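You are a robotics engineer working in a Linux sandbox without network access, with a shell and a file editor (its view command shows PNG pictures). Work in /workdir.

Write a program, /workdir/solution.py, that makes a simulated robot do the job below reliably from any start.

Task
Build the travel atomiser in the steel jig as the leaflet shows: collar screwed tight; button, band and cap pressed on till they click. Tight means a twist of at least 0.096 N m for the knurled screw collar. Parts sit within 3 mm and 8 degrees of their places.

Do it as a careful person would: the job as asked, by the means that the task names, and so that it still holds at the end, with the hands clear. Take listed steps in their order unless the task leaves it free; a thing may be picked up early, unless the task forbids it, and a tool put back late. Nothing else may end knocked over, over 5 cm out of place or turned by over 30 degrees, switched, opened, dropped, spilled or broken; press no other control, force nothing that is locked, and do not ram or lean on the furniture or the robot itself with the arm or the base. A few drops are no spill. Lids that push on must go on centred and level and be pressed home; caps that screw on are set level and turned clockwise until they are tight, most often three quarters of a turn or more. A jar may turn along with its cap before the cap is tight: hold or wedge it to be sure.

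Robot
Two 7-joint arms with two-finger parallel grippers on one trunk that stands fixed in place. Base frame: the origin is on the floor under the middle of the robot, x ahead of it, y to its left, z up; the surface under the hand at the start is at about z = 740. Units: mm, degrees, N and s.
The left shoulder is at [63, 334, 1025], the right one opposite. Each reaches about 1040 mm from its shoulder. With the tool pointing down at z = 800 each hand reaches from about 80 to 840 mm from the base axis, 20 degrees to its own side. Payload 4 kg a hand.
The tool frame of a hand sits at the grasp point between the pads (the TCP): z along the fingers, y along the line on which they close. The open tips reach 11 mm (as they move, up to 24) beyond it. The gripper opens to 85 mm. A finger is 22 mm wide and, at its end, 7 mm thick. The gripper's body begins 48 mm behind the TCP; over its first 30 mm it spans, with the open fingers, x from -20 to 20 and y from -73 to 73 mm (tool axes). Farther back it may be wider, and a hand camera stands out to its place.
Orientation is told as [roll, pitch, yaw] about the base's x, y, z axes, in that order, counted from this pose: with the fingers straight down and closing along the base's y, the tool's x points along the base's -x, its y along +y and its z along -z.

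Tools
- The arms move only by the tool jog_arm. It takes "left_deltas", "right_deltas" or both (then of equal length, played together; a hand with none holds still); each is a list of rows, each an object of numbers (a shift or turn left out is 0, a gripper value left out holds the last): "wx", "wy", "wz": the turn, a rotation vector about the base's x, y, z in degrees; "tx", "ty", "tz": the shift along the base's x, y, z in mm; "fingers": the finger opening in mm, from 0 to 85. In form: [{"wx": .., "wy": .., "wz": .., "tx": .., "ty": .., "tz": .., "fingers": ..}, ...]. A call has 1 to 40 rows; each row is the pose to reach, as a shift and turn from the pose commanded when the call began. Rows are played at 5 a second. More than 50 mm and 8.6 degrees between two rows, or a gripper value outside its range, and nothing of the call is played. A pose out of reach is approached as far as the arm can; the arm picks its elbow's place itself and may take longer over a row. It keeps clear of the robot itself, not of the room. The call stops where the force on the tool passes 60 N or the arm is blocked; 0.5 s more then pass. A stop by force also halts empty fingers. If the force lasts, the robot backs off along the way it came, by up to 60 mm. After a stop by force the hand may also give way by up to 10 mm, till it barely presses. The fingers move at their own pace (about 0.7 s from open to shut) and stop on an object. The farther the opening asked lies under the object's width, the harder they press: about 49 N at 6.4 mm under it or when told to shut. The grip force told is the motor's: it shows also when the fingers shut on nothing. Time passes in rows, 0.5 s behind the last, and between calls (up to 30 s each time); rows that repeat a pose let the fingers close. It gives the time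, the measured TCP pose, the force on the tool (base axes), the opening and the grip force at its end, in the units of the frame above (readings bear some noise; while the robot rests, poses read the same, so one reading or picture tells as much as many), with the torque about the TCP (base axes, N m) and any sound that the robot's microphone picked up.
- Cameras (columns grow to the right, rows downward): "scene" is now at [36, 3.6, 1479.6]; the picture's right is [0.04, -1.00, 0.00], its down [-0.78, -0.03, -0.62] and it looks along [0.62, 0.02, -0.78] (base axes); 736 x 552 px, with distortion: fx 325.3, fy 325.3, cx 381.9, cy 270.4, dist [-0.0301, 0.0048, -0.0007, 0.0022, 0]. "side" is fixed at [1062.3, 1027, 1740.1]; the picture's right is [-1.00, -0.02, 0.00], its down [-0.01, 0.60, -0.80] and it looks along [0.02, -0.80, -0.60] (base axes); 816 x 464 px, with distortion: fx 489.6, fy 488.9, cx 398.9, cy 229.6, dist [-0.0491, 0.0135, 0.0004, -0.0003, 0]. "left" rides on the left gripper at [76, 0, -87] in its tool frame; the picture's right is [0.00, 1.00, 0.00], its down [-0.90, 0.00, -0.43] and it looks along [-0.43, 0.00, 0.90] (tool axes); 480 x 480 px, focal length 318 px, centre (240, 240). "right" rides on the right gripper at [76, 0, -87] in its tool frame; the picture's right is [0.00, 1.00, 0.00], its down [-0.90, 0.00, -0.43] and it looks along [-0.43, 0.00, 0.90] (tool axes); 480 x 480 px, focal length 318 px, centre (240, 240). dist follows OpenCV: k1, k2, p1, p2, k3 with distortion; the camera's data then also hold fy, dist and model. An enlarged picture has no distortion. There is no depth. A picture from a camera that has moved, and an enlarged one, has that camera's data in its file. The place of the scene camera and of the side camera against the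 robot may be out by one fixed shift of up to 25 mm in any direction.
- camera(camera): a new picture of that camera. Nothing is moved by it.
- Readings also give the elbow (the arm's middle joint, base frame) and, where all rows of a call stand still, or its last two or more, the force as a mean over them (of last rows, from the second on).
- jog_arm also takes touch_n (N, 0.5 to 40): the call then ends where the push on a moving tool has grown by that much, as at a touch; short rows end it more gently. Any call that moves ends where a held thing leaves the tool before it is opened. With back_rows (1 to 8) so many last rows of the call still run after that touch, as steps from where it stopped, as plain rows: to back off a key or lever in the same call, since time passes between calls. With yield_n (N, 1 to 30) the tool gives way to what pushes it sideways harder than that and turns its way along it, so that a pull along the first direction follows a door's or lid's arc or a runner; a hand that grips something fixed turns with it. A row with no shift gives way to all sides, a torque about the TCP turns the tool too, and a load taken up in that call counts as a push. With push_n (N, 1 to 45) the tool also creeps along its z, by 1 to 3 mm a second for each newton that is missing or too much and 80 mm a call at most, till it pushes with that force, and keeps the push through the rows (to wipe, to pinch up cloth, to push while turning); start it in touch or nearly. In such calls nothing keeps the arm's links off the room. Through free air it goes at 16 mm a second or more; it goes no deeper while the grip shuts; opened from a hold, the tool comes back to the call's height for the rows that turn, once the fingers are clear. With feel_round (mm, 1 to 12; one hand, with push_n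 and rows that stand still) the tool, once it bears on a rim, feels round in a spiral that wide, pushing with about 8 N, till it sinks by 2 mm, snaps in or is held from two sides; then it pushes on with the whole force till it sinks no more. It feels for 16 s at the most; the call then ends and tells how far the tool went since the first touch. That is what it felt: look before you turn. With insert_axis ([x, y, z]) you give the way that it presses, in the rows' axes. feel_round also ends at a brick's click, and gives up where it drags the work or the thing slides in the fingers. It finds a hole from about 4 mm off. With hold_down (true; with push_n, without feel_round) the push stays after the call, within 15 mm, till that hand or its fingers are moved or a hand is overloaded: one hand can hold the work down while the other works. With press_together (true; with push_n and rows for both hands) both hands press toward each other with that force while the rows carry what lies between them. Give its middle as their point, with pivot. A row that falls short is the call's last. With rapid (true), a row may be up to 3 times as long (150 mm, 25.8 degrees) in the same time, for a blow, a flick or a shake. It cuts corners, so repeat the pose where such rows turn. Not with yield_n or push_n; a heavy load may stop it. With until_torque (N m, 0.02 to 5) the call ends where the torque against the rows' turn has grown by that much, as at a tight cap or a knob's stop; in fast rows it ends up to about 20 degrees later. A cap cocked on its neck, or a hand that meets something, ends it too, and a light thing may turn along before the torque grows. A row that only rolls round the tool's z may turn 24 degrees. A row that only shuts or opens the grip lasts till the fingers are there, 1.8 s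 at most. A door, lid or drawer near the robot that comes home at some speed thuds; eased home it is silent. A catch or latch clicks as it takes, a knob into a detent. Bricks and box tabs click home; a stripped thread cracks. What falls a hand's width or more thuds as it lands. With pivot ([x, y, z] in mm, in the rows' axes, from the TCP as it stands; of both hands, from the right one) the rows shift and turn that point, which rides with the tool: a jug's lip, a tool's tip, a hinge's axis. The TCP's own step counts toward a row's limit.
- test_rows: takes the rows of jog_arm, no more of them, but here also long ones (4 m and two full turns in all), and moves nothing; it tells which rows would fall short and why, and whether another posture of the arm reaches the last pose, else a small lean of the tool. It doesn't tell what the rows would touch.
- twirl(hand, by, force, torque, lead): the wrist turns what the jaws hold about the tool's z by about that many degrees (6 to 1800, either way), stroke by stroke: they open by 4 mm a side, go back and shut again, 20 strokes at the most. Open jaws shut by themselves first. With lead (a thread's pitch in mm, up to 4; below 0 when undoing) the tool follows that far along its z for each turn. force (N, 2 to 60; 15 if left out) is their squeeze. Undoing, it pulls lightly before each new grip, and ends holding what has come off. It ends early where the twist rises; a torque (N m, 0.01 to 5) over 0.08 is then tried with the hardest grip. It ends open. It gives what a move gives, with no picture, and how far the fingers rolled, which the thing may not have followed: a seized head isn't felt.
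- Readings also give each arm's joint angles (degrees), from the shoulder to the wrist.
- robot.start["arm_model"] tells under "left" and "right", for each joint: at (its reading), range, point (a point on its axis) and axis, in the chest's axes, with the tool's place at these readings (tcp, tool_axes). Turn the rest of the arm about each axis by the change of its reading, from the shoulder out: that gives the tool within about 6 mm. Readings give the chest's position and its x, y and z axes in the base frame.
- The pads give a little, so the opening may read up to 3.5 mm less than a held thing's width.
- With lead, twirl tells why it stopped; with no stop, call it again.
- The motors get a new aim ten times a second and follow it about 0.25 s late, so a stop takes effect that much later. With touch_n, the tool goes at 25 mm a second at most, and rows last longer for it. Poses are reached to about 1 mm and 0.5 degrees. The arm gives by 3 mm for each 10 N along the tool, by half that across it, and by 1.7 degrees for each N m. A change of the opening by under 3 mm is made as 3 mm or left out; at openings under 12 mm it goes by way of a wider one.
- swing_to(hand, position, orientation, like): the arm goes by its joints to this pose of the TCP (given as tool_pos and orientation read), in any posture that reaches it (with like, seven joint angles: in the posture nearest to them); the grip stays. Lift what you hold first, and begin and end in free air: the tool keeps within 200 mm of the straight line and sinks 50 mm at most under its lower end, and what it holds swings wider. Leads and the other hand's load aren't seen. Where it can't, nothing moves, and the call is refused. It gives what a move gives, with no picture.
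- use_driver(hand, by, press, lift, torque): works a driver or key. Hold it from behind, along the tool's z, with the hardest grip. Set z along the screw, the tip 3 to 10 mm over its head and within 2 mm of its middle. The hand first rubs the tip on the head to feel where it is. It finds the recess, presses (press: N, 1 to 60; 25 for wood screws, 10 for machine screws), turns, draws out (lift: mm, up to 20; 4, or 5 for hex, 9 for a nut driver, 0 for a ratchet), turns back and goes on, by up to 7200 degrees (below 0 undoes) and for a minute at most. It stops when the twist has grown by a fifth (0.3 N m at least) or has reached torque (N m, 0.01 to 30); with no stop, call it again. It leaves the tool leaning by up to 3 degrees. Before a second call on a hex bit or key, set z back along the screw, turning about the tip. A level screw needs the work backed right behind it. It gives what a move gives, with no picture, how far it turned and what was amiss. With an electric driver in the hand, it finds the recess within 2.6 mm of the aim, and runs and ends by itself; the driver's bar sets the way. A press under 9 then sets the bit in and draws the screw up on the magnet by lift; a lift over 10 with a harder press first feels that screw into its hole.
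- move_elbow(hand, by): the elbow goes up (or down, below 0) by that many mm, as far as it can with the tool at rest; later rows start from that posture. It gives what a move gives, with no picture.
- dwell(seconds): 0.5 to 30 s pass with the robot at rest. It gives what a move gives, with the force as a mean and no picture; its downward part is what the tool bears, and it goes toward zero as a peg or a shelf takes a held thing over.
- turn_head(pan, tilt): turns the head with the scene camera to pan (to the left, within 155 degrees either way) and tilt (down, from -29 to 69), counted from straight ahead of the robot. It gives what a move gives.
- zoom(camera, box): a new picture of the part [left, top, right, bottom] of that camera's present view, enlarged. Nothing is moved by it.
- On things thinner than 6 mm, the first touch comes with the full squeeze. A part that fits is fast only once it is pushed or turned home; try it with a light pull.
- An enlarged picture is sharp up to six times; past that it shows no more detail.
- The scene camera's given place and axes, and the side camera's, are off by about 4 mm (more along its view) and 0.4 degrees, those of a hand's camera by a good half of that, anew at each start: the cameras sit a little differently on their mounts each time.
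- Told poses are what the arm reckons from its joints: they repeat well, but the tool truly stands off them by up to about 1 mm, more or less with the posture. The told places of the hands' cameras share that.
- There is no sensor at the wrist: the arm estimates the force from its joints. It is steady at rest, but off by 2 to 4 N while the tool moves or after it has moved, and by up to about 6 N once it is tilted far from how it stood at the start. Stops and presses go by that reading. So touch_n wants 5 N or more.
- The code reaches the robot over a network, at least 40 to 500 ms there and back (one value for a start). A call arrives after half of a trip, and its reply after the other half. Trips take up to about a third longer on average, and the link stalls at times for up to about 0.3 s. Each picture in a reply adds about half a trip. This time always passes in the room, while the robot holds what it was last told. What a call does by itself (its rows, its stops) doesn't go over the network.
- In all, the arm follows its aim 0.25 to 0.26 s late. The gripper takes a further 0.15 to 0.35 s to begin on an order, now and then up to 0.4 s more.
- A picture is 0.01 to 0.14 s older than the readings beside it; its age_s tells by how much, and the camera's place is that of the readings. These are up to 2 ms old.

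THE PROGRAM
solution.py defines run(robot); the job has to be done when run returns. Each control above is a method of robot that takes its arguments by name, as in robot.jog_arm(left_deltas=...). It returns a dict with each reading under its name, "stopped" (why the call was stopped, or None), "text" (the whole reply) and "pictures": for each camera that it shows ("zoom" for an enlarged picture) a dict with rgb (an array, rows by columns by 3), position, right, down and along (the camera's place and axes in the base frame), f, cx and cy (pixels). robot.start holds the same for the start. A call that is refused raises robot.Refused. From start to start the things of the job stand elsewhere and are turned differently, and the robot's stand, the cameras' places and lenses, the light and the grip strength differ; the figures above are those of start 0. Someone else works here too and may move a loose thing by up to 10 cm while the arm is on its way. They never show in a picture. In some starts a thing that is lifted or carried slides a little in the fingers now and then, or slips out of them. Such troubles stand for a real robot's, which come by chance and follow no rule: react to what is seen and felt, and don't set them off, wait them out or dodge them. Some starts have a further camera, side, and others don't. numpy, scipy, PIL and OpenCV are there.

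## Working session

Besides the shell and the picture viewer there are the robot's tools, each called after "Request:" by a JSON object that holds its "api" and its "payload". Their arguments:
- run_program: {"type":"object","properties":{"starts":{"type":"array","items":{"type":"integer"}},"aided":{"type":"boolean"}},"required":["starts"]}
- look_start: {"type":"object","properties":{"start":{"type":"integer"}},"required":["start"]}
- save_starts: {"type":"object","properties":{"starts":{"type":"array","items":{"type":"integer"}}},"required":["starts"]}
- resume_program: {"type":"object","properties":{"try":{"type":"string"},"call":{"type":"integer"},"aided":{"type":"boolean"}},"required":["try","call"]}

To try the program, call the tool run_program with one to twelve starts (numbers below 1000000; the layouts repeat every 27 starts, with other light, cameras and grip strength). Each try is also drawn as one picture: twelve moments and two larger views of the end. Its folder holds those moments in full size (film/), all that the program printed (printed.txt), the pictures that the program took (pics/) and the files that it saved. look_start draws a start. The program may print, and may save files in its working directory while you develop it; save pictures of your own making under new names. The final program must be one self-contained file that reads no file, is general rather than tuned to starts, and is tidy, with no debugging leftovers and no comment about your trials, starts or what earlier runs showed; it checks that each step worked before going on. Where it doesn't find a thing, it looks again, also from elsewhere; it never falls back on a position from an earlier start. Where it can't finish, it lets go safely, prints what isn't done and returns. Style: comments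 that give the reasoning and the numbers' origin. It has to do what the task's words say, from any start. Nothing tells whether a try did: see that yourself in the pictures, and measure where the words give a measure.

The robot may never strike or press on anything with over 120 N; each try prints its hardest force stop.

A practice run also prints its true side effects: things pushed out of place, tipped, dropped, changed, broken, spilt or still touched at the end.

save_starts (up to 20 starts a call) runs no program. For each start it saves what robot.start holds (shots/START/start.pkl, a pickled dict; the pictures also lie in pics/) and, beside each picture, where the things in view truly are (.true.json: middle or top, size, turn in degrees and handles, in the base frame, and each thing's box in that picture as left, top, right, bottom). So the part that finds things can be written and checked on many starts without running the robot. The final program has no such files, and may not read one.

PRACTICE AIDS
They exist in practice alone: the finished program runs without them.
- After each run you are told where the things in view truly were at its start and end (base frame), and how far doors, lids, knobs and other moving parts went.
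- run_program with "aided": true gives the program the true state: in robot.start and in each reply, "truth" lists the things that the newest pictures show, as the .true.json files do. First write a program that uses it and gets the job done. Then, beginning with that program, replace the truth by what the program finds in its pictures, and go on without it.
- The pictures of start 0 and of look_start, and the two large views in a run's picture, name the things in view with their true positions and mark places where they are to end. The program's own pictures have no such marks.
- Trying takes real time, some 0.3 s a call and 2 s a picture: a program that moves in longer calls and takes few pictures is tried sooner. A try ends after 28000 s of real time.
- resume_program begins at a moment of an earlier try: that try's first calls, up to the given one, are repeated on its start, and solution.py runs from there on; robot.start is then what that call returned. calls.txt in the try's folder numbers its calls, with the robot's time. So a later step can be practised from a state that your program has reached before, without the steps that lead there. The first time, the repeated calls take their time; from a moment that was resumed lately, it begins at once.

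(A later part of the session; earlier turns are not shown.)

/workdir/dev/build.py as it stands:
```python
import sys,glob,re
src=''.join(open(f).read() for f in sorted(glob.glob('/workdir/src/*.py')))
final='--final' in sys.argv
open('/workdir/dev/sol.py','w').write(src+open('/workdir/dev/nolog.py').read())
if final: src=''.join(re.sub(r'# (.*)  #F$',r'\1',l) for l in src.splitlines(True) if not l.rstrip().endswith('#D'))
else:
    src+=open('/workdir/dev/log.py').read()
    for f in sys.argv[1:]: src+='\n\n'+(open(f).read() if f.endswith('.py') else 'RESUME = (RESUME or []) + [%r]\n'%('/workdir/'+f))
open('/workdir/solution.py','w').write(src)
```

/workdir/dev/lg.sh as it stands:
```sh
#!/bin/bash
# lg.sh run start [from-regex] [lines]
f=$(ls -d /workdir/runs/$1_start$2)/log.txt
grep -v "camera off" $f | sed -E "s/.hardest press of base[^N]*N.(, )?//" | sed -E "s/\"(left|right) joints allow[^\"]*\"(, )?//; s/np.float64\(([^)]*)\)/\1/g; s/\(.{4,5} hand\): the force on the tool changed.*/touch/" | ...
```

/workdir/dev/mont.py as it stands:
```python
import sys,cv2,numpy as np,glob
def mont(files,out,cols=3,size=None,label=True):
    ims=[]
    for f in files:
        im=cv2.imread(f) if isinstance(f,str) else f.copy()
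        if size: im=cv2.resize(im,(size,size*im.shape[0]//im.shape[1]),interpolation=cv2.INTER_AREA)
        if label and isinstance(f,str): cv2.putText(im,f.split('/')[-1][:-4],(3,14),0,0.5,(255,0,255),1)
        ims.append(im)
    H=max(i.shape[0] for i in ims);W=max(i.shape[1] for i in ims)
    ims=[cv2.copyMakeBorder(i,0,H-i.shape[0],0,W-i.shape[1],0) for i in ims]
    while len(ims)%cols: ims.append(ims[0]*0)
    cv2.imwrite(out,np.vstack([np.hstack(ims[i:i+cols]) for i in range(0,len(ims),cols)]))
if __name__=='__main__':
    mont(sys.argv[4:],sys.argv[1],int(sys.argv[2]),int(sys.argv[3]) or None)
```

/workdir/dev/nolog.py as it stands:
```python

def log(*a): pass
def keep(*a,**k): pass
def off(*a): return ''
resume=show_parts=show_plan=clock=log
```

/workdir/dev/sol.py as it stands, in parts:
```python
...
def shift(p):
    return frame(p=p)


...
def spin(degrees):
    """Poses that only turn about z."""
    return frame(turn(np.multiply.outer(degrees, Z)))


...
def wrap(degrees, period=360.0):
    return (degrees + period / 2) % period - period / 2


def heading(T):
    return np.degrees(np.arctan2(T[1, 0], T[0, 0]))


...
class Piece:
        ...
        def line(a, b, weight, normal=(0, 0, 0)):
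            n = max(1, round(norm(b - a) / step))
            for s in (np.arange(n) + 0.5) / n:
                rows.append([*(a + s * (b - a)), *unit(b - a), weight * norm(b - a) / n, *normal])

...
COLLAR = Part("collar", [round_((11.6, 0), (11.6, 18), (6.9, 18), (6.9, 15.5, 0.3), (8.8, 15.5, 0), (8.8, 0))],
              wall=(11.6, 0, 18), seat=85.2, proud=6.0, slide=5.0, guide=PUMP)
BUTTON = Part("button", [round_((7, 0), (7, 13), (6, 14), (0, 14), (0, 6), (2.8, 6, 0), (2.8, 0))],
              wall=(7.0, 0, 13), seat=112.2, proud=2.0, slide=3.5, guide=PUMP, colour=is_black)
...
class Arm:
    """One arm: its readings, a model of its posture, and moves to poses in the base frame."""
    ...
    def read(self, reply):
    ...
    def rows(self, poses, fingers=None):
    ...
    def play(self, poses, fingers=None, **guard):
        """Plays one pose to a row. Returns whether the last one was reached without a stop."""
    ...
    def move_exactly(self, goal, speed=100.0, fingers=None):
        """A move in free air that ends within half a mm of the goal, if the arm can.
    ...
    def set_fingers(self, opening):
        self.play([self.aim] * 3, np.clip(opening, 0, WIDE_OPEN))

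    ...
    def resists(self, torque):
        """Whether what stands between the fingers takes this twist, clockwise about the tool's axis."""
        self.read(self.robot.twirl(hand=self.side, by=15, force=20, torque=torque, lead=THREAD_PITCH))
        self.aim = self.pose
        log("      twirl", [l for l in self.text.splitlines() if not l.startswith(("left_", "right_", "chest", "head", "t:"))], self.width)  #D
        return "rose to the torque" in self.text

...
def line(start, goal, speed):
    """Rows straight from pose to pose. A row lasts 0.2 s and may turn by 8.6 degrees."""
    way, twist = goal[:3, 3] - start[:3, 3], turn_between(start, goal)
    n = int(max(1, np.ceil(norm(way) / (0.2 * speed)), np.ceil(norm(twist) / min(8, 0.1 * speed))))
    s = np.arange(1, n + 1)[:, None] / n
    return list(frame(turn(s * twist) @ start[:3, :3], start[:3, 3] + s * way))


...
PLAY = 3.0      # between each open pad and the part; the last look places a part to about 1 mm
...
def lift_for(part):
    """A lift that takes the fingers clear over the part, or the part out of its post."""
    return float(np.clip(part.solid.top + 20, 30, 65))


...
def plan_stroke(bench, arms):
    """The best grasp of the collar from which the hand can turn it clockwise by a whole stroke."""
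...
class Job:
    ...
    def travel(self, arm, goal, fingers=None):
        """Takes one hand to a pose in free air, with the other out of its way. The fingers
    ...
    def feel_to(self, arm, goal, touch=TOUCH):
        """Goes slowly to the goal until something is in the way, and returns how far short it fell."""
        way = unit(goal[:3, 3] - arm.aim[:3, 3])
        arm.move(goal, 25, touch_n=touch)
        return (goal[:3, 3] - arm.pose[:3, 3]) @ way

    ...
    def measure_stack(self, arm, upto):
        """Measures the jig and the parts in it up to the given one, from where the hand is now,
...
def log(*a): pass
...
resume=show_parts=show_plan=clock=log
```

```bash
cd /workdir && grep "twirl \[" runs/050_start118/log.txt; echo; grep -h -B3 "twirl \[" runs/04[457]_start*/log.txt | grep -v "^--" | awk '/stroke/{printf "%s/%s ", $8,$NF} /twirl/{print $0}' | tr -s ' ' | sed "s/stopped: the twist at the wrist rose to the torque asked for/ROSE/" | cut -c1-170
```

```text
      twirl ['fingers rolled: 0.0', 'strokes: 0', 'stopped: the jaws are shut, and hold nothing'] 0.0
      twirl ['fingers rolled: 0.0', 'strokes: 0', 'stopped: the jaws are shut, and hold nothing'] 0.0
      twirl ['fingers rolled: 0.0', 'strokes: 0', 'stopped: the jaws are shut, and hold nothing'] 0.0

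[838.0,/133.0 [838.0,/26.0 [837.0,/-26.0 the/33.6 twirl ['fingers rolled: 1.0', 'strokes: 2', 'ROSE'] 33.6
[839.0,/-145.0 [838.0,/111.0 [837.0,/7.0 /33.9 twirl ['fingers rolled: 15.0', 'strokes: 1'] 33.9
[837.0,/-36.0 the/33.3 twirl ['fingers rolled: 2.0', 'strokes: 2', 'ROSE'] 33.3
[838.0,/172.0 [837.0,/68.0 [837.0,/24.0 the/34.1 twirl ['fingers rolled: 1.0', 'strokes: 2', 'ROSE'] 34.1
[838.0,/170.0 [837.0,/62.0 [837.0,/11.0 the/33.7 twirl ['fingers rolled: 2.0', 'strokes: 2', 'ROSE'] 33.7
[839.0,/-166.0 [838.0,/90.0 [837.0,/-15.0 /34.4 twirl ['fingers rolled: 15.0', 'strokes: 1'] 34.4
[837.0,/-54.0 the/33.7 twirl ['fingers rolled: 1.0', 'strokes: 2', 'ROSE'] 33.7
[838.0,/29.0 [837.0,/-76.0 [837.0,/-117.0 the/34.0 twirl ['fingers rolled: 2.0', 'strokes: 2', 'ROSE'] 34.0
[838.0,/-59.0 [837.0,/-157.0 [837.0,/158.0 the/34.8 twirl ['fingers rolled: 1.0', 'strokes: 2', 'ROSE'] 34.8
[838.0,/-95.0 [837.0,/167.0 [837.0,/126.0 the/34.8 twirl ['fingers rolled: 2.0', 'strokes: 2', 'ROSE'] 34.8
[837.0,/44.0 the/34.6 twirl ['fingers rolled: 2.0', 'strokes: 2', 'ROSE'] 34.6
[838.0,/39.0 [837.0,/-65.0 [837.0,/-103.0 the/33.2 twirl ['fingers rolled: 2.0', 'strokes: 2', 'ROSE'] 33.2
[838.0,/171.0 [837.0,/65.0 [837.0,/27.0 the/34.0 twirl ['fingers rolled: 1.0', 'strokes: 2', 'ROSE'] 34.0
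[838.0,/134.0 [837.0,/28.0 [837.0,/-13.0 the/34.8 twirl ['fingers rolled: 2.0', 'strokes: 2', 'ROSE'] 34.8
[838.0,/-108.0 [837.0,/147.0 [837.0,/106.0 the/33.2 twirl ['fingers rolled: 1.0', 'strokes: 2', 'ROSE'] 33.2
[838.0,/-111.0 [837.0,/145.0 [837.0,/102.0 the/33.1 twirl ['fingers rolled: 2.0', 'strokes: 2', 'ROSE'] 33.1
[838.0,/128.0 [837.0,/23.0 [837.0,/-17.0 the/34.0 twirl ['fingers rolled: 2.0', 'strokes: 2', 'ROSE'] 34.0
[838.0,/29.0 [838.0,/-75.0 [837.0,/-130.0 the/35.0 twirl ['fingers rolled: 2.0', 'strokes: 2', 'ROSE'] 35.0
[838.0,/-84.0 [838.0,/170.0 [837.0,/123.0 the/34.7 twirl ['fingers rolled: 2.0', 'strokes: 2', 'ROSE'] 34.7
[838.0,/-35.0 [838.0,/-137.0 [837.0,/172.0 the/34.0 twirl ['fingers rolled: 2.0', 'strokes: 2', 'ROSE'] 34.0
[838.0,/99.0 [837.0,/-7.0 [837.0,/-46.0 the/35.1 twirl ['fingers rolled: 2.0', 'strokes: 2', 'ROSE'] 35.1
[838.0,/104.0 [838.0,/-1.0 [837.0,/-42.0 the/34.1 twirl ['fingers rolled: 1.0', 'strokes: 2', 'ROSE'] 34.1
856.0]/-111.0 856.0]/144.0 855.0]/101.0 the/34.4 twirl ['fingers rolled: 2.0', 'strokes: 2', 'ROSE'] 34.4
856.0]/145.0 855.0]/40.0 855.0]/-1.0 the/33.2 twirl ['fingers rolled: 1.0', 'strokes: 2', 'ROSE'] 33.2
856.0]/109.0 856.0]/5.0 855.0]/-50.0 the/33.6 twirl ['fingers rolled: 2.0', 'strokes: 2', 'ROSE'] 33.6
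856.0]/-78.0 856.0]/177.0 855.0]/127.0 the/33.9 twirl ['fingers rolled: 1.0', 'strokes: 2', 'ROSE'] 33.9
857.0]/-63.0 856.0]/-166.0 855.0]/149.0 the/34.7 twirl ['fingers rolled: 2.0', 'strokes: 2', 'ROSE'] 34.7
856.0]/51.0 856.0]/-54.0 855.0]/-103.0 the/34.8 twirl ['fingers rolled: 2.0', 'strokes: 2', 'ROSE'] 34.8
856.0]/-55.0 855.0]/-160.0 855.0]/175.0 the/33.3 twirl ['fingers rolled: 1.0', 'strokes: 2', 'ROSE'] 33.3
856.0]/125.0 856.0]/17.0 856.0]/-21.0 the/34.4 twirl ['fingers rolled: 6.0', 'strokes: 2', 'ROSE'] 34.4
856.0]/148.0 855.0]/43.0 855.0]/4.0 the/33.1 twirl ['fingers rolled: 1.0', 'strokes: 2', 'ROSE'] 33.1
```

```bash
cd /workdir && cat > tmp/twist.py <<'E'
def _say(tag):
    y = {k: _S['truth'][k]['yaw'] for k in ('collar', 'vial', 'case', 'jig')}
    log('TW', tag, list(y.values()), 'collar-vial', wrap(y['collar'] - y['vial']), _S['truth']['collar']['foot_top_z'])
_res = Arm.resists
def _resists(self, tq):
    _say('before %.3f' % tq); r = _res(self, tq); _say('after  %.3f %s' % (tq, r)); return r
Arm.resists = _resists
_fp = Job.fit_part
def _fit_part(self, part):
    if part is not BUTTON: return _fp(self, part)
    _say('left as')
    bench, plan = self.bench, plan_stroke(self.bench, self.arms)
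    arm, lift = plan.arm, shift(lift_for(COLLAR) * Z)
    def tool(d): return bench.jig @ shift([*bench.built[COLLAR][:2, 3], COLLAR.seat]) @ plan.start @ spin(-d) @ plan.grasp
    self.travel(arm, lift @ tool(50), plan.width + 2 * PLAY)
    self.measure_stack(arm, COLLAR)
    self.feel_to(arm, tool(50))
    for tq in (0.096, 0.096, 0.15, 0.22, 0.3):
        arm.move_exactly(tool(50)); arm.resists(tq)
    raise TimeoutError('enough')
Job.fit_part = _fit_part
E
python dev/build.py tmp/twist.py
```

```text
(no output)
```

Request:
{"api": "run_program", "payload": {"starts": [237,222,224,241], "aided": true}}

```text
start 237: the program ran to its end; ended at 668 s after 325 calls; force stops 0; side effects: none; picture: runs/051_start237/film.png
truly, at the start (base frame, mm): square atomiser case middle [664.0, 141.0, 783.0], turned -100.0 degrees; square refill vial middle [603.0, 94.0, 792.0], turned 14.0 degrees; neck seal middle [715.0, -60.0, 764.0], turned 90.0 degrees; atomiser pump middle [610.0, 210.0, 795.0], turned 90.0 degrees; leather case sleeve middle [557.0, -92.0, 768.0], turned 92.0 degrees; knurled screw collar middle [690.0, 222.0, 761.0], turned -40.0 degrees; spray button middle [605.0, 304.0, 747.0], turned -87.0 degrees; copper trim band middle [671.0, -242.0, 744.0], turned -149.0 degrees; tall atomiser cap middle [536.0, 60.0, 767.0], turned 180.0 degrees; atomiser leaflet middle [382.0, 71.0, 873.0], turned 88.0 degrees; atomiser parts board middle [655.0, 40.0, 777.0], turned 90.0 degrees; steel atomiser jig middle [685.0, 40.0, 764.0], turned 90.0 degrees
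truly, at the end (base frame, mm): square atomiser case middle [685.0, 41.0, 791.0], turned -2.0 degrees; square refill vial middle [685.0, 41.0, 804.0], turned -4.0 degrees; atomiser pump middle [685.0, 41.0, 831.0], turned 70.0 degrees; leather case sleeve middle [557.0, -92.0, 768.0], turned 92.0 degrees; knurled screw collar middle [685.0, 41.0, 846.0], turned -127.0 degrees; spray button middle [605.0, 304.0, 747.0], turned -87.0 degrees; copper trim band middle [671.0, -242.0, 744.0], turned -149.0 degrees; tall atomiser cap middle [520.0, 33.0, 764.0], turned 180.0 degrees; steel atomiser jig middle [685.0, 41.0, 764.0], turned 90.0 degrees; atomiser parts board middle [655.0, 40.0, 777.0], turned 90.0 degrees; atomiser leaflet middle [382.0, 71.0, 873.0], turned 88.0 degrees; alembic parts board middle [730.0, 40.0, 474.0], turned 90.0 degrees; glass spirit burner middle [825.0, 20.0, 453.0], turned 90.0 degrees; brass wick holder middle [825.0, -60.0, 453.0], turned 90.0 degrees
CRASH Traceback (most recent call last):
  File "solution.py", line 2300, in run
    try: _run(Spy(robot))
         ~~~~^^^^^^^^^^^^
  File "solution.py", line 2224, in run
    job.work()
    ~~~~~~~~^^
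  File "solution.py", line 2212, in work
    self.fit_part(part)
    ~~~~~~~~~~~~~^^^^^^
  File "solution.py", line 2324, in _fit_part
    raise TimeoutError('enough')
TimeoutError: enough

start 222: the program ran to its end; ended at 626 s after 306 calls; force stops 0; side effects: none; picture: runs/051_start222/film.png
truly, at the start (base frame, mm): square atomiser case middle [631.0, -158.0, 783.0], turned 86.0 degrees; square refill vial middle [646.0, -233.0, 792.0], turned -114.0 degrees; neck seal middle [765.0, -210.0, 764.0], turned 90.0 degrees; atomiser pump middle [660.0, 60.0, 795.0], turned 90.0 degrees; leather case sleeve middle [647.0, -328.0, 768.0], turned -2.0 degrees; knurled screw collar middle [726.0, 127.0, 749.0], turned -93.0 degrees; spray button middle [771.0, 151.0, 747.0], turned -144.0 degrees; copper trim band middle [740.0, -335.0, 754.0], turned -176.0 degrees; tall atomiser cap middle [571.0, -246.0, 764.0], turned -180.0 degrees; atomiser leaflet middle [440.0, -110.0, 873.0], turned 90.0 degrees; atomiser parts board middle [705.0, -110.0, 777.0], turned 90.0 degrees; steel atomiser jig middle [735.0, -110.0, 764.0], turned 90.0 degrees
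truly, at the end (base frame, mm): square atomiser case middle [735.0, -110.0, 791.0], turned -2.0 degrees; square refill vial middle [735.0, -109.0, 804.0], turned -94.0 degrees; atomiser pump middle [734.0, -109.0, 830.0], turned 73.0 degrees; leather case sleeve middle [647.0, -328.0, 768.0], turned -2.0 degrees; knurled screw collar middle [735.0, -109.0, 846.0], turned -6.0 degrees; spray button middle [771.0, 151.0, 747.0], turned -144.0 degrees; copper trim band middle [741.0, -336.0, 754.0], turned -177.0 degrees; tall atomiser cap middle [570.0, -246.0, 764.0], turned -180.0 degrees; steel atomiser jig middle [735.0, -110.0, 764.0], turned 90.0 degrees; atomiser parts board middle [705.0, -110.0, 777.0], turned 90.0 degrees; atomiser leaflet middle [440.0, -110.0, 873.0], turned 90.0 degrees; alembic parts board middle [780.0, -110.0, 474.0], turned 90.0 degrees; glass spirit burner middle [875.0, -130.0, 453.0], turned 90.0 degrees
CRASH Traceback (most recent call last):
  File "solution.py", line 2300, in run
    try: _run(Spy(robot))
         ~~~~^^^^^^^^^^^^
  File "solution.py", line 2224, in run
    job.work()
    ~~~~~~~~^^
  File "solution.py", line 2212, in work
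    self.fit_part(part)
    ~~~~~~~~~~~~~^^^^^^
  File "solution.py", line 2324, in _fit_part
    raise TimeoutError('enough')
TimeoutError: enough

start 224: the program ran to its end; ended at 739 s after 314 calls; force stops 0; side effects: none; picture: runs/051_start224/film.png
truly, at the start (base frame, mm): square atomiser case middle [689.0, 126.0, 783.0], turned 113.0 degrees; square refill vial middle [728.0, 67.0, 792.0], turned 31.0 degrees; neck seal middle [585.0, 110.0, 764.0], turned -90.0 degrees; atomiser pump middle [690.0, -160.0, 795.0], turned -90.0 degrees; leather case sleeve middle [742.0, 183.0, 768.0], turned -90.0 degrees; knurled screw collar middle [633.0, -248.0, 749.0], turned -144.0 degrees; spray button middle [624.0, -178.0, 759.0], turned 15.0 degrees; copper trim band middle [614.0, -77.0, 756.0], turned 40.0 degrees; tall atomiser cap middle [786.0, -148.0, 763.0], turned -12.0 degrees; steel atomiser jig middle [615.0, 10.0, 764.0], turned -90.0 degrees; atomiser parts board middle [645.0, 10.0, 777.0], turned -90.0 degrees
truly, at the end (base frame, mm): square atomiser case middle [615.0, 10.0, 791.0], turned 177.0 degrees; square refill vial middle [615.0, 10.0, 804.0], turned 87.0 degrees; neck seal middle [615.0, 10.0, 844.0], turned -169.0 degrees; atomiser pump middle [615.0, 10.0, 831.0], turned -112.0 degrees; leather case sleeve middle [742.0, 183.0, 768.0], turned -90.0 degrees; knurled screw collar middle [615.0, 10.0, 846.0], turned 121.0 degrees; spray button middle [624.0, -178.0, 759.0], turned 15.0 degrees; copper trim band middle [614.0, -77.0, 756.0], turned 40.0 degrees; tall atomiser cap middle [786.0, -148.0, 763.0], turned -12.0 degrees; steel atomiser jig middle [615.0, 10.0, 764.0], turned -90.0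 degrees; atomiser parts board middle [645.0, 10.0, 777.0], turned -90.0 degrees; atomiser leaflet middle [894.0, 114.0, 873.0], turned -84.0 degrees
CRASH Traceback (most recent call last):
  File "solution.py", line 2300, in run
    try: _run(Spy(robot))
         ~~~~^^^^^^^^^^^^
  File "solution.py", line 2224, in run
    job.work()
    ~~~~~~~~^^
  File "solution.py", line 2212, in work
    self.fit_part(part)
    ~~~~~~~~~~~~~^^^^^^
  File "solution.py", line 2324, in _fit_part
    raise TimeoutError('enough')
TimeoutError: enough

start 241: the program ran to its end; ended at 737 s after 328 calls; force stops 0; side effects: none; picture: runs/051_start241/film.png
truly, at the start (base frame, mm): square atomiser case middle [584.0, -69.0, 783.0], turned -131.0 degrees; square refill vial middle [570.0, 130.0, 792.0], turned -35.0 degrees; neck seal middle [715.0, -110.0, 764.0], turned 90.0 degrees; atomiser pump middle [610.0, 160.0, 795.0], turned 90.0 degrees; leather case sleeve middle [604.0, 63.0, 768.0], turned -93.0 degrees; knurled screw collar middle [724.0, 225.0, 749.0], turned -48.0 degrees; spray button middle [674.0, 218.0, 747.0], turned -20.0 degrees; copper trim band middle [667.0, -242.0, 752.0], turned 20.0 degrees; tall atomiser cap middle [521.0, -173.0, 762.0], turned -174.0 degrees; atomiser leaflet middle [377.0, 101.0, 873.0], turned 90.0 degrees; steel atomiser jig middle [685.0, -10.0, 764.0], turned 90.0 degrees; atomiser parts board middle [655.0, -10.0, 777.0], turned 90.0 degrees
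truly, at the end (base frame, mm): square atomiser case middle [685.0, -10.0, 791.0], turned -3.0 degrees; square refill vial middle [684.0, -10.0, 804.0], turned -94.0 degrees; atomiser pump middle [685.0, -10.0, 831.0], turned 101.0 degrees; leather case sleeve middle [604.0, 63.0, 768.0], turned -93.0 degrees; knurled screw collar middle [684.0, -10.0, 846.0], turned -166.0 degrees; spray button middle [674.0, 218.0, 747.0], turned -20.0 degrees; copper trim band middle [667.0, -242.0, 752.0], turned 19.0 degrees; tall atomiser cap middle [521.0, -173.0, 762.0], turned -174.0 degrees; steel atomiser jig middle [685.0, -10.0, 764.0], turned 90.0 degrees; atomiser parts board middle [655.0, -10.0, 777.0], turned 90.0 degrees; atomiser leaflet middle [377.0, 101.0, 873.0], turned 90.0 degrees
CRASH Traceback (most recent call last):
  File "solution.py", line 2300, in run
    try: _run(Spy(robot))
         ~~~~^^^^^^^^^^^^
  File "solution.py", line 2224, in run
    job.work()
    ~~~~~~~~^^
  File "solution.py", line 2212, in work
    self.fit_part(part)
    ~~~~~~~~~~~~~^^^^^^
  File "solution.py", line 2324, in _fit_part
    raise TimeoutError('enough')
TimeoutError: enough
```

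```bash
cd /workdir && cp final_049.py solution.py && for d in runs/051_*; do echo $d; grep "^TW\|twirl \[" $d/log.txt | tr -s ' ' | sed "s/stopped: the twist at the wrist rose to the torque asked for/ROSE/" | grep -v "^TW before 0.\(096\|220\|300\)"; done
```

```text
runs/051_start222
TW before 0.150 [-8.0, -96.0, -3.0, 90.0] collar-vial 88.0 [837.0, 855.0]
 twirl ['fingers rolled: 2.0', 'strokes: 2', 'ROSE'] 34.5
TW after 0.150 True [-6.0, -94.0, -2.0, 90.0] collar-vial 88.0 [837.0, 855.0]
TW left as [-1.0, -89.0, -2.0, 90.0] collar-vial 88.0 [837.0, 855.0]
 twirl ['fingers rolled: 2.0', 'strokes: 2', 'ROSE'] 34.0
TW after 0.096 True [-5.0, -93.0, -2.0, 90.0] collar-vial 88.0 [837.0, 855.0]
 twirl ['fingers rolled: 6.0', 'strokes: 2', 'ROSE'] 34.5
TW after 0.096 True [-5.0, -93.0, -2.0, 90.0] collar-vial 88.0 [837.0, 855.0]
TW before 0.150 [-5.0, -93.0, -2.0, 90.0] collar-vial 88.0 [837.0, 855.0]
 twirl ['fingers rolled: 2.0', 'strokes: 2', 'ROSE'] 34.0
TW after 0.150 True [-5.0, -93.0, -2.0, 90.0] collar-vial 88.0 [837.0, 855.0]
 twirl ['fingers rolled: 2.0', 'strokes: 2', 'ROSE'] 34.5
TW after 0.220 True [-5.0, -93.0, -2.0, 90.0] collar-vial 88.0 [837.0, 855.0]
 twirl ['fingers rolled: 2.0', 'strokes: 2', 'ROSE'] 34.5
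TW after 0.300 True [-6.0, -94.0, -2.0, 90.0] collar-vial 88.0 [837.0, 855.0]
runs/051_start224
TW before 0.150 [118.0, 84.0, 177.0, -90.0] collar-vial 34.0 [837.0, 855.0]
 twirl ['fingers rolled: 1.0', 'strokes: 2', 'ROSE'] 34.0
TW after 0.150 True [120.0, 86.0, 177.0, -90.0] collar-vial 34.0 [837.0, 855.0]
TW left as [125.0, 91.0, 179.0, -90.0] collar-vial 34.0 [837.0, 855.0]
 twirl ['fingers rolled: 2.0', 'strokes: 2', 'ROSE'] 34.7
TW after 0.096 True [121.0, 87.0, 177.0, -90.0] collar-vial 34.0 [837.0, 855.0]
 twirl ['fingers rolled: 2.0', 'strokes: 2', 'ROSE'] 34.7
TW after 0.096 True [121.0, 86.0, 177.0, -90.0] collar-vial 35.0 [837.0, 855.0]
TW before 0.150 [121.0, 86.0, 177.0, -90.0] collar-vial 35.0 [837.0, 855.0]
 twirl ['fingers rolled: 2.0', 'strokes: 2', 'ROSE'] 34.0
TW after 0.150 True [122.0, 88.0, 177.0, -90.0] collar-vial 34.0 [837.0, 855.0]
 twirl ['fingers rolled: 2.0', 'strokes: 2', 'ROSE'] 34.7
TW after 0.220 True [121.0, 87.0, 177.0, -90.0] collar-vial 34.0 [837.0, 855.0]
 twirl ['fingers rolled: 2.0', 'strokes: 2', 'ROSE'] 34.0
TW after 0.300 True [121.0, 87.0, 177.0, -90.0] collar-vial 34.0 [837.0, 855.0]
runs/051_start237
TW before 0.150 [-129.0, -6.0, -3.0, 90.0] collar-vial -123.0 [837.0, 855.0]
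 twirl ['fingers rolled: 2.0', 'strokes: 2', 'ROSE'] 35.1
TW after 0.150 True [-128.0, -5.0, -3.0, 90.0] collar-vial -123.0 [837.0, 855.0]
TW left as [-123.0, 0.0, -3.0, 90.0] collar-vial -123.0 [837.0, 855.0]
 twirl ['fingers rolled: 6.0', 'strokes: 2', 'ROSE'] 34.3
TW after 0.096 True [-126.0, -3.0, -3.0, 90.0] collar-vial -123.0 [837.0, 855.0]
 twirl ['fingers rolled: 6.0', 'strokes: 2', 'ROSE'] 34.8
TW after 0.096 True [-127.0, -4.0, -3.0, 90.0] collar-vial -123.0 [837.0, 855.0]
TW before 0.150 [-127.0, -4.0, -3.0, 90.0] collar-vial -123.0 [837.0, 855.0]
 twirl ['fingers rolled: 15.0', 'strokes: 2'] 35.1
TW after 0.150 False [-128.0, -5.0, -3.0, 90.0] collar-vial -123.0 [837.0, 855.0]
 twirl ['fingers rolled: 15.0', 'strokes: 2'] 35.1
TW after 0.220 False [-128.0, -5.0, -3.0, 90.0] collar-vial -123.0 [837.0, 855.0]
 twirl ['fingers rolled: 15.0', 'strokes: 1'] 35.1
TW after 0.300 False [-127.0, -4.0, -2.0, 90.0] collar-vial -123.0 [837.0, 855.0]
runs/051_start241
TW before 0.150 [-168.0, -96.0, -3.0, 90.0] collar-vial -72.0 [837.0, 855.0]
 twirl ['fingers rolled: 1.0', 'strokes: 2', 'ROSE'] 34.0
TW after 0.150 True [-166.0, -94.0, -3.0, 90.0] collar-vial -72.0 [837.0, 855.0]
TW left as [-161.0, -89.0, -2.0, 90.0] collar-vial -72.0 [837.0, 855.0]
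 twirl ['fingers rolled: 2.0', 'strokes: 2', 'ROSE'] 34.6
TW after 0.096 True [-165.0, -93.0, -3.0, 90.0] collar-vial -72.0 [837.0, 855.0]
 twirl ['fingers rolled: 2.0', 'strokes: 2', 'ROSE'] 34.0
TW after 0.096 True [-165.0, -93.0, -3.0, 90.0] collar-vial -72.0 [837.0, 855.0]
TW before 0.150 [-165.0, -93.0, -3.0, 90.0] collar-vial -72.0 [837.0, 855.0]
 twirl ['fingers rolled: 2.0', 'strokes: 2', 'ROSE'] 34.0
TW after 0.150 True [-168.0, -95.0, -3.0, 90.0] collar-vial -73.0 [837.0, 855.0]
 twirl ['fingers rolled: 2.0', 'strokes: 2', 'ROSE'] 34.0
TW after 0.220 True [-166.0, -93.0, -3.0, 90.0] collar-vial -73.0 [837.0, 855.0]
 twirl ['fingers rolled: 2.0', 'strokes: 2', 'ROSE'] 34.0
TW after 0.300 True [-166.0, -94.0, -3.0, 90.0] collar-vial -72.0 [837.0, 855.0]
```

```bash
cd /workdir && dev/lg.sh 051 237 "plan screw" 70 | grep -v "wide\|  File\|^ ~\|^ \^"; tail -22 runs/051_start237/calls.txt | tr '\n' ';'; for s in 222 224 241; do grep "plan screw" runs/051_start$s/log.txt; done; ls runs/051_start237/pics | tail -8; ls runs/051_start237/*.pkl
```

```text
 plan screw collar 0.3 left w 23 pitch 8 [ 2. 0. 27.]
 jig 0.83 1116 [ 0.4 0.4 -0.2] -0.1
 case 0.91 315 [ 0. -0.3 -0. ] 0.6
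 vial 0.74 106 [-0.3 0.1 -0. ] 0.8
 neck seal 0.00 0 [-0.3 0.1 -0. ] 0.0
 pump 0.91 76 [-0.1 0.2 0. ] -0.0
 collar 0.97 159 [-0.2 0.3 6.8] -7.5
 stroke w 22.7 TRUE [685.0, 42.0] [843.0, 861.0] tilt 1 yaw 134.0
 stroke w 22.7 TRUE [685.0, 41.0] [842.0, 860.0] tilt 0 yaw 28.0
 stroke w 22.7 TRUE [685.0, 40.0] [841.0, 860.0] tilt 0 yaw -77.0
 stroke w 22.7 TRUE [685.0, 41.0] [841.0, 859.0] tilt 1 yaw 178.0
 stroke w 22.7 TRUE [685.0, 41.0] [840.0, 858.0] tilt 0 yaw 74.0
 stroke w 22.7 TRUE [685.0, 41.0] [840.0, 858.0] tilt 1 yaw -30.0
 stroke w 21.9 TRUE [685.0, 42.0] [839.0, 858.0] tilt 1 yaw -131.0
 stroke w 21.9 TRUE [685.0, 41.0] [839.0, 857.0] tilt 0 yaw 125.0
 stroke w 22.4 TRUE [685.0, 41.0] [838.0, 856.0] tilt 1 yaw 18.0
 stroke w 22.4 TRUE [685.0, 42.0] [837.0, 856.0] tilt 1 yaw -87.0
 stroke w 21.9 TRUE [685.0, 41.0] [837.0, 856.0] tilt 1 yaw -129.0
TW before 0.150 [-129.0, -6.0, -3.0, 90.0] collar-vial -123.0 [837.0, 855.0]
 twirl ['fingers rolled: 2.0', 'strokes: 2', 'stopped: the twist at the wrist rose to the torque asked for'] 35.1
TW after 0.150 True [-128.0, -5.0, -3.0, 90.0] collar-vial -123.0 [837.0, 855.0]
== collar 0 call 297 t 582 real 698 cpu 107
 examine 0.97 of [97.] moved [0.5 0.2 0.7] tilt 0.1 ERR [-0.2 -0.2 -0.1] tilt 0 IN [0.4 0.4 0.7] -5.4
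TW left as [-123.0, 0.0, -3.0, 90.0] collar-vial -123.0 [837.0, 855.0]
 jig 0.80 1072 [-0.3 0.3 -0.4] -0.2
 case 0.92 302 [ 0.1 -0.2 -0. ] -2.0
 vial 0.86 106 [-0.2 -0.1 -0. ] 0.2
 neck seal 0.00 0 [-0.2 0. -0. ] 0.0
 pump 0.90 82 [0.6 0.2 0. ] -0.0
 collar 0.96 141 [ 0.3 0.1 -0. ] 0.0
TW before 0.096 [-123.0, 0.0, -3.0, 90.0] collar-vial -123.0 [837.0, 855.0]
 twirl ['fingers rolled: 6.0', 'strokes: 2', 'stopped: the twist at the wrist rose to the torque asked for'] 34.3
TW after 0.096 True [-126.0, -3.0, -3.0, 90.0] collar-vial -123.0 [837.0, 855.0]
TW before 0.096 [-126.0, -3.0, -3.0, 90.0] collar-vial -123.0 [837.0, 855.0]
 twirl ['fingers rolled: 6.0', 'strokes: 2', 'stopped: the twist at the wrist rose to the torque asked for'] 34.8
TW after 0.096 True [-127.0, -4.0, -3.0, 90.0] collar-vial -123.0 [837.0, 855.0]
TW before 0.150 [-127.0, -4.0, -3.0, 90.0] collar-vial -123.0 [837.0, 855.0]
 twirl ['fingers rolled: 15.0', 'strokes: 2'] 35.1
TW after 0.150 False [-128.0, -5.0, -3.0, 90.0] collar-vial -123.0 [837.0, 855.0]
TW before 0.220 [-128.0, -5.0, -3.0, 90.0] collar-vial -123.0 [837.0, 855.0]
 twirl ['fingers rolled: 15.0', 'strokes: 2'] 35.1
TW after 0.220 False [-128.0, -5.0, -3.0, 90.0] collar-vial -123.0 [837.0, 855.0]
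TW before 0.300 [-128.0, -5.0, -3.0, 90.0] collar-vial -123.0 [837.0, 855.0]
 twirl ['fingers rolled: 15.0', 'strokes: 1'] 35.1
TW after 0.300 False [-127.0, -4.0, -2.0, 90.0] collar-vial -123.0 [837.0, 855.0]
Traceback (most recent call last):
 File "solution.py", line 2300, in run
 try: _run(Spy(robot))
 File "solution.py", line 2224, in run
 job.work()
 File "solution.py", line 2212, in work
 self.fit_part(part)
 File "solution.py", line 2324, in _fit_part
 raise TimeoutError('enough')
TimeoutError: enough

end call 325 t 668 real 803 cpu 110
304 592.4 s jog_arm;305 593.7 s jog_arm;306 593.9 s zoom;307 595.7 s test_rows;308 598.1 s jog_arm;309 599.4 s jog_arm;310 599.5 s zoom;311 602.4 s jog_arm;312 603.7 s jog_arm;313 604.9 s jog_arm;314 617.0 s twirl;315 618.5 s jog_arm;316 619.7 s jog_arm;317 632.0 s twirl;318 633.2 s jog_arm;319 645.8 s twirl;320 647.3 s jog_arm;321 648.5 s jog_arm;322 660.4 s twirl;323 661.8 s jog_arm;324 663.1 s jog_arm;325 668.3 s twirl;   plan screw collar 0.5 right w 23 pitch 16 [ 6.4  0.  27.5]
   plan screw collar 0.3 left w 23 pitch 0 [ 0.   0.  26.4]
   plan screw collar 0.4 right w 23 pitch 12 [ 4.9  0.  27.9]
281_zoom.json
281_zoom.png
341_zoom.json
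341_zoom.png
347_zoom.json
347_zoom.png
351_zoom.json
351_zoom.png
runs/051_start237/state_109.pkl
runs/051_start237/state_117.pkl
runs/051_start237/state_146.pkl
runs/051_start237/state_155.pkl
runs/051_start237/state_198.pkl
runs/051_start237/state_208.pkl
runs/051_start237/state_234.pkl
runs/051_start237/state_297.pkl
runs/051_start237/state_44.pkl
runs/051_start237/state_75.pkl
runs/051_start237/state_83.pkl
runs/051_start237/views.pkl
```

```bash
cd /workdir && cat > tmp/twist2.py <<'E'
def _work(self):
    resume(self)
    bench, plan = self.bench, plan_stroke(self.bench, self.arms)
    arm, lift = plan.arm, shift(lift_for(COLLAR) * Z)
    def tool(d): return bench.jig @ shift([*bench.built[COLLAR][:2, 3], COLLAR.seat]) @ plan.start @ spin(-d) @ plan.grasp
    def rel():
        y = {k: _S['truth'][k]['yaw'] for k in ('collar', 'vial')}
        return wrap(y['collar'] - y['vial']), y['vial']
    self.travel(arm, lift @ tool(10), plan.width + 2 * PLAY)
    self.measure_stack(arm, COLLAR)
    self.feel_to(arm, tool(10))
    log('TW start', rel(), _S['truth']['collar'])
    if _S['truth']['collar']['tilt'] > 5: raise TimeoutError('replay differs')
    for name, fingers in (('open', plan.width + 6), ('light', plan.width - 2.5)):
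        for T in (0.05, 0.1, 0.15, 0.2, 0.3) if name == 'open' else (0.1, 0.15, 0.2, 0.25, 0.3, 0.4):
            arm.set_fingers(plan.width + 6)
            arm.play(line(arm.aim, tool(10), 100) + [tool(10), tool(18), tool(26), tool(26)])
            rep0 = self.robot.jog_arm(**arm.rows([arm.aim] * 3, fingers)); arm.read(rep0)
            rep = self.robot.jog_arm(**arm.rows([tool(d) for d in range(34, 83, 8)]), until_torque=T); arm.read(rep); arm.aim = arm.pose
            log('TW', name, T, 'grip', rep0[arm.side + '_gripper_force'], 'w', arm.width, 'tq', rep0[arm.side + '_torque'][2], rep[arm.side + '_torque'][2], 'turned %.0f' % (-wrap(heading(arm.pose) - heading(tool(26)))), rel(), (rep['stopped'] or '')[:110])
    arm.set_fingers(plan.width + 6)
    for tq in (0.15, 0.15, 0.15, 0.15):
        arm.move_exactly(tool(52)); r = arm.resists(tq); log('TW twirl', r, rel())
    raise TimeoutError('enough')
Job.work = _work
E
python dev/build.py runs/051_start237/state_297.pkl tmp/twist2.py
```

```text
(no output)
```

Request:
{"api": "resume_program", "payload": {"try": "051_start237", "call": 297, "aided": true}}

```text
start 237: the program ran to its end; ended at 737 s after 60 calls; force stops 0; side effects: none; picture: runs/052_start237/film.png
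truly, at the start (base frame, mm): square atomiser case middle [664.0, 141.0, 783.0], turned -100.0 degrees; square refill vial middle [603.0, 94.0, 792.0], turned 14.0 degrees; neck seal middle [715.0, -60.0, 764.0], turned 90.0 degrees; atomiser pump middle [610.0, 210.0, 795.0], turned 90.0 degrees; leather case sleeve middle [557.0, -92.0, 768.0], turned 92.0 degrees; knurled screw collar middle [690.0, 222.0, 761.0], turned -40.0 degrees; spray button middle [605.0, 304.0, 747.0], turned -87.0 degrees; copper trim band middle [671.0, -242.0, 744.0], turned -149.0 degrees; tall atomiser cap middle [536.0, 60.0, 767.0], turned 180.0 degrees; atomiser leaflet middle [382.0, 71.0, 873.0], turned 88.0 degrees; atomiser parts board middle [655.0, 40.0, 777.0], turned 90.0 degrees; steel atomiser jig middle [685.0, 40.0, 764.0], turned 90.0 degrees
truly, at the end (base frame, mm): square atomiser case middle [685.0, 41.0, 791.0], turned -2.0 degrees; square refill vial middle [685.0, 41.0, 804.0], turned -5.0 degrees; atomiser pump middle [685.0, 41.0, 831.0], turned 71.0 degrees; leather case sleeve middle [557.0, -92.0, 768.0], turned 92.0 degrees; knurled screw collar middle [685.0, 41.0, 846.0], turned -128.0 degrees; spray button middle [605.0, 304.0, 747.0], turned -87.0 degrees; copper trim band middle [671.0, -242.0, 744.0], turned -149.0 degrees; tall atomiser cap middle [520.0, 33.0, 764.0], turned 180.0 degrees; steel atomiser jig middle [685.0, 41.0, 764.0], turned 90.0 degrees; atomiser parts board middle [655.0, 40.0, 777.0], turned 90.0 degrees; atomiser leaflet middle [382.0, 71.0, 873.0], turned 88.0 degrees; alembic parts board middle [730.0, 40.0, 474.0], turned 90.0 degrees; glass spirit burner middle [825.0, 20.0, 453.0], turned 90.0 degrees; brass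 wick holder middle [825.0, -60.0, 453.0], turned 90.0 degrees
CRASH Traceback (most recent call last):
  File "solution.py", line 2300, in run
    try: _run(Spy(robot))
         ~~~~^^^^^^^^^^^^
  File "solution.py", line 2224, in run
    job.work()
    ~~~~~~~~^^
  File "solution.py", line 2331, in _work
    raise TimeoutError('enough')
TimeoutError: enough
```

```bash
cd /workdir && cp final_049.py solution.py && grep "^TW\|twirl \[" runs/052_start237/log.txt | cut -c1-220
```

```text
TW start (-123.0, 0.0) {'name': 'knurled screw collar', 'centre': [685.0, 41.0, 846.0], 'size': [22.0, 23.0, 18.0], 'yaw': -123.0, 'tilt': 0, 'foot_top_z': [837.0, 855.0]}
TW open 0.05 grip 0.0 w 29.2 tq 0.0 -0.11 turned 20 (-123.0, 0.0) stopped in row 4 (left hand): the torque grew by the amount asked; the commanded pose is now the measured one
TW open 0.1 grip 0.0 w 29.2 tq 0.01 0.01 turned 56 (-123.0, 0.0) 
TW open 0.15 grip 0.0 w 29.2 tq -0.04 -0.11 turned 56 (-123.0, 0.0) 
TW open 0.2 grip 0.0 w 29.2 tq -0.02 -0.13 turned 56 (-123.0, 0.0) 
TW open 0.3 grip 0.0 w 29.2 tq -0.11 -0.04 turned 56 (-123.0, 0.0) 
TW light 0.1 grip 18.4 w 22.4 tq -0.01 0.09 turned 7 (-124.0, 0.0) stopped in row 3 (left hand): the torque grew by the amount asked; the commanded pose is now the measured one
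TW light 0.15 grip 3.9 w 22.7 tq 0.06 0.04 turned 49 (-124.0, -1.0) stopped in row 7 (left hand): the torque grew by the amount asked; the commanded pose is now the measured one
TW light 0.2 grip 18.1 w 22.4 tq 0.0 0.03 turned 7 (-123.0, -2.0) stopped in row 3 (left hand): the torque grew by the amount asked; the commanded pose is now the measured one
TW light 0.25 grip 18.6 w 22.7 tq 0.04 0.05 turned 14 (-123.0, 0.0) stopped in row 4 (left hand): the torque grew by the amount asked; the commanded pose is now the measured one
TW light 0.3 grip 2.9 w 22.7 tq 0.03 0.15 turned 56 (-123.0, -6.0) 
TW light 0.4 grip 18.8 w 22.7 tq 0.0 0.18 turned 56 (-123.0, -6.0) 
      twirl ['fingers rolled: 6.0', 'strokes: 2', 'stopped: the twist at the wrist rose to the torque asked for'] 34.8
TW twirl True (-123.0, -5.0)
      twirl ['fingers rolled: 2.0', 'strokes: 2', 'stopped: the twist at the wrist rose to the torque asked for'] 35.1
TW twirl True (-123.0, -5.0)
      twirl ['fingers rolled: 1.0', 'strokes: 2', 'stopped: the twist at the wrist rose to the torque asked for'] 34.8
TW twirl True (-123.0, -4.0)
      twirl ['fingers rolled: 6.0', 'strokes: 2', 'stopped: the twist at the wrist rose to the torque asked for'] 35.1
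TW twirl True (-123.0, -5.0)
```

```bash
cd /workdir && ls runs/004_start8/pics runs/005_start8/pics pics | grep png | tr '\n' ' '; python dev/mont.py tmp/m.png 6 200 $(ls runs/004_start8/pics/*zoom.png | head -24)
```

```text
000_left.png 000_right.png 000_scene.png 000_side.png 001_zoom.png 002_zoom.png 003_zoom.png 004_zoom.png 005_zoom.png 007_left.png 008_zoom.png 009_zoom.png 000_left.png 000_right.png 000_scene.png 000_side.png 002_zoom.png 005_zoom.png 007_zoom.png 009_zoom.png 012_zoom.png 015_zoom.png 017_zoom.png 019_zoom.png 022_zoom.png 024_zoom.png 026_zoom.png 029_zoom.png 031_zoom.png 034_zoom.png 036_zoom.png 041_zoom.png 044_zoom.png 046_zoom.png 049_zoom.png 051_zoom.png 054_zoom.png 056_zoom.png 058_zoom.png 061_zoom.png 064_zoom.png 066_zoom.png 069_zoom.png 071_zoom.png 073_zoom.png 076_zoom.png 
```

View /workdir/tmp/m.png

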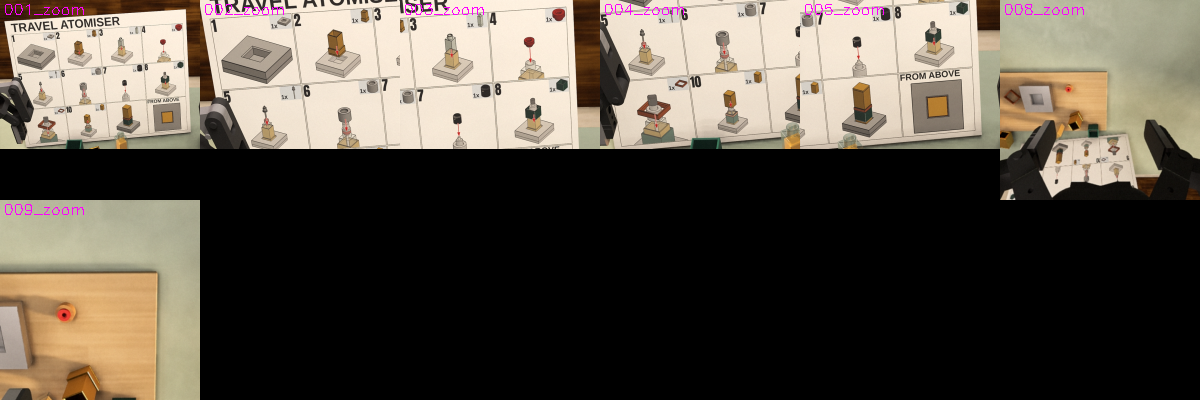

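```bash
cd /workdir && python dev/mont.py tmp/m.png 2 700 runs/004_start8/pics/00{4,5}_zoom.png
```

```text
(no output)
```

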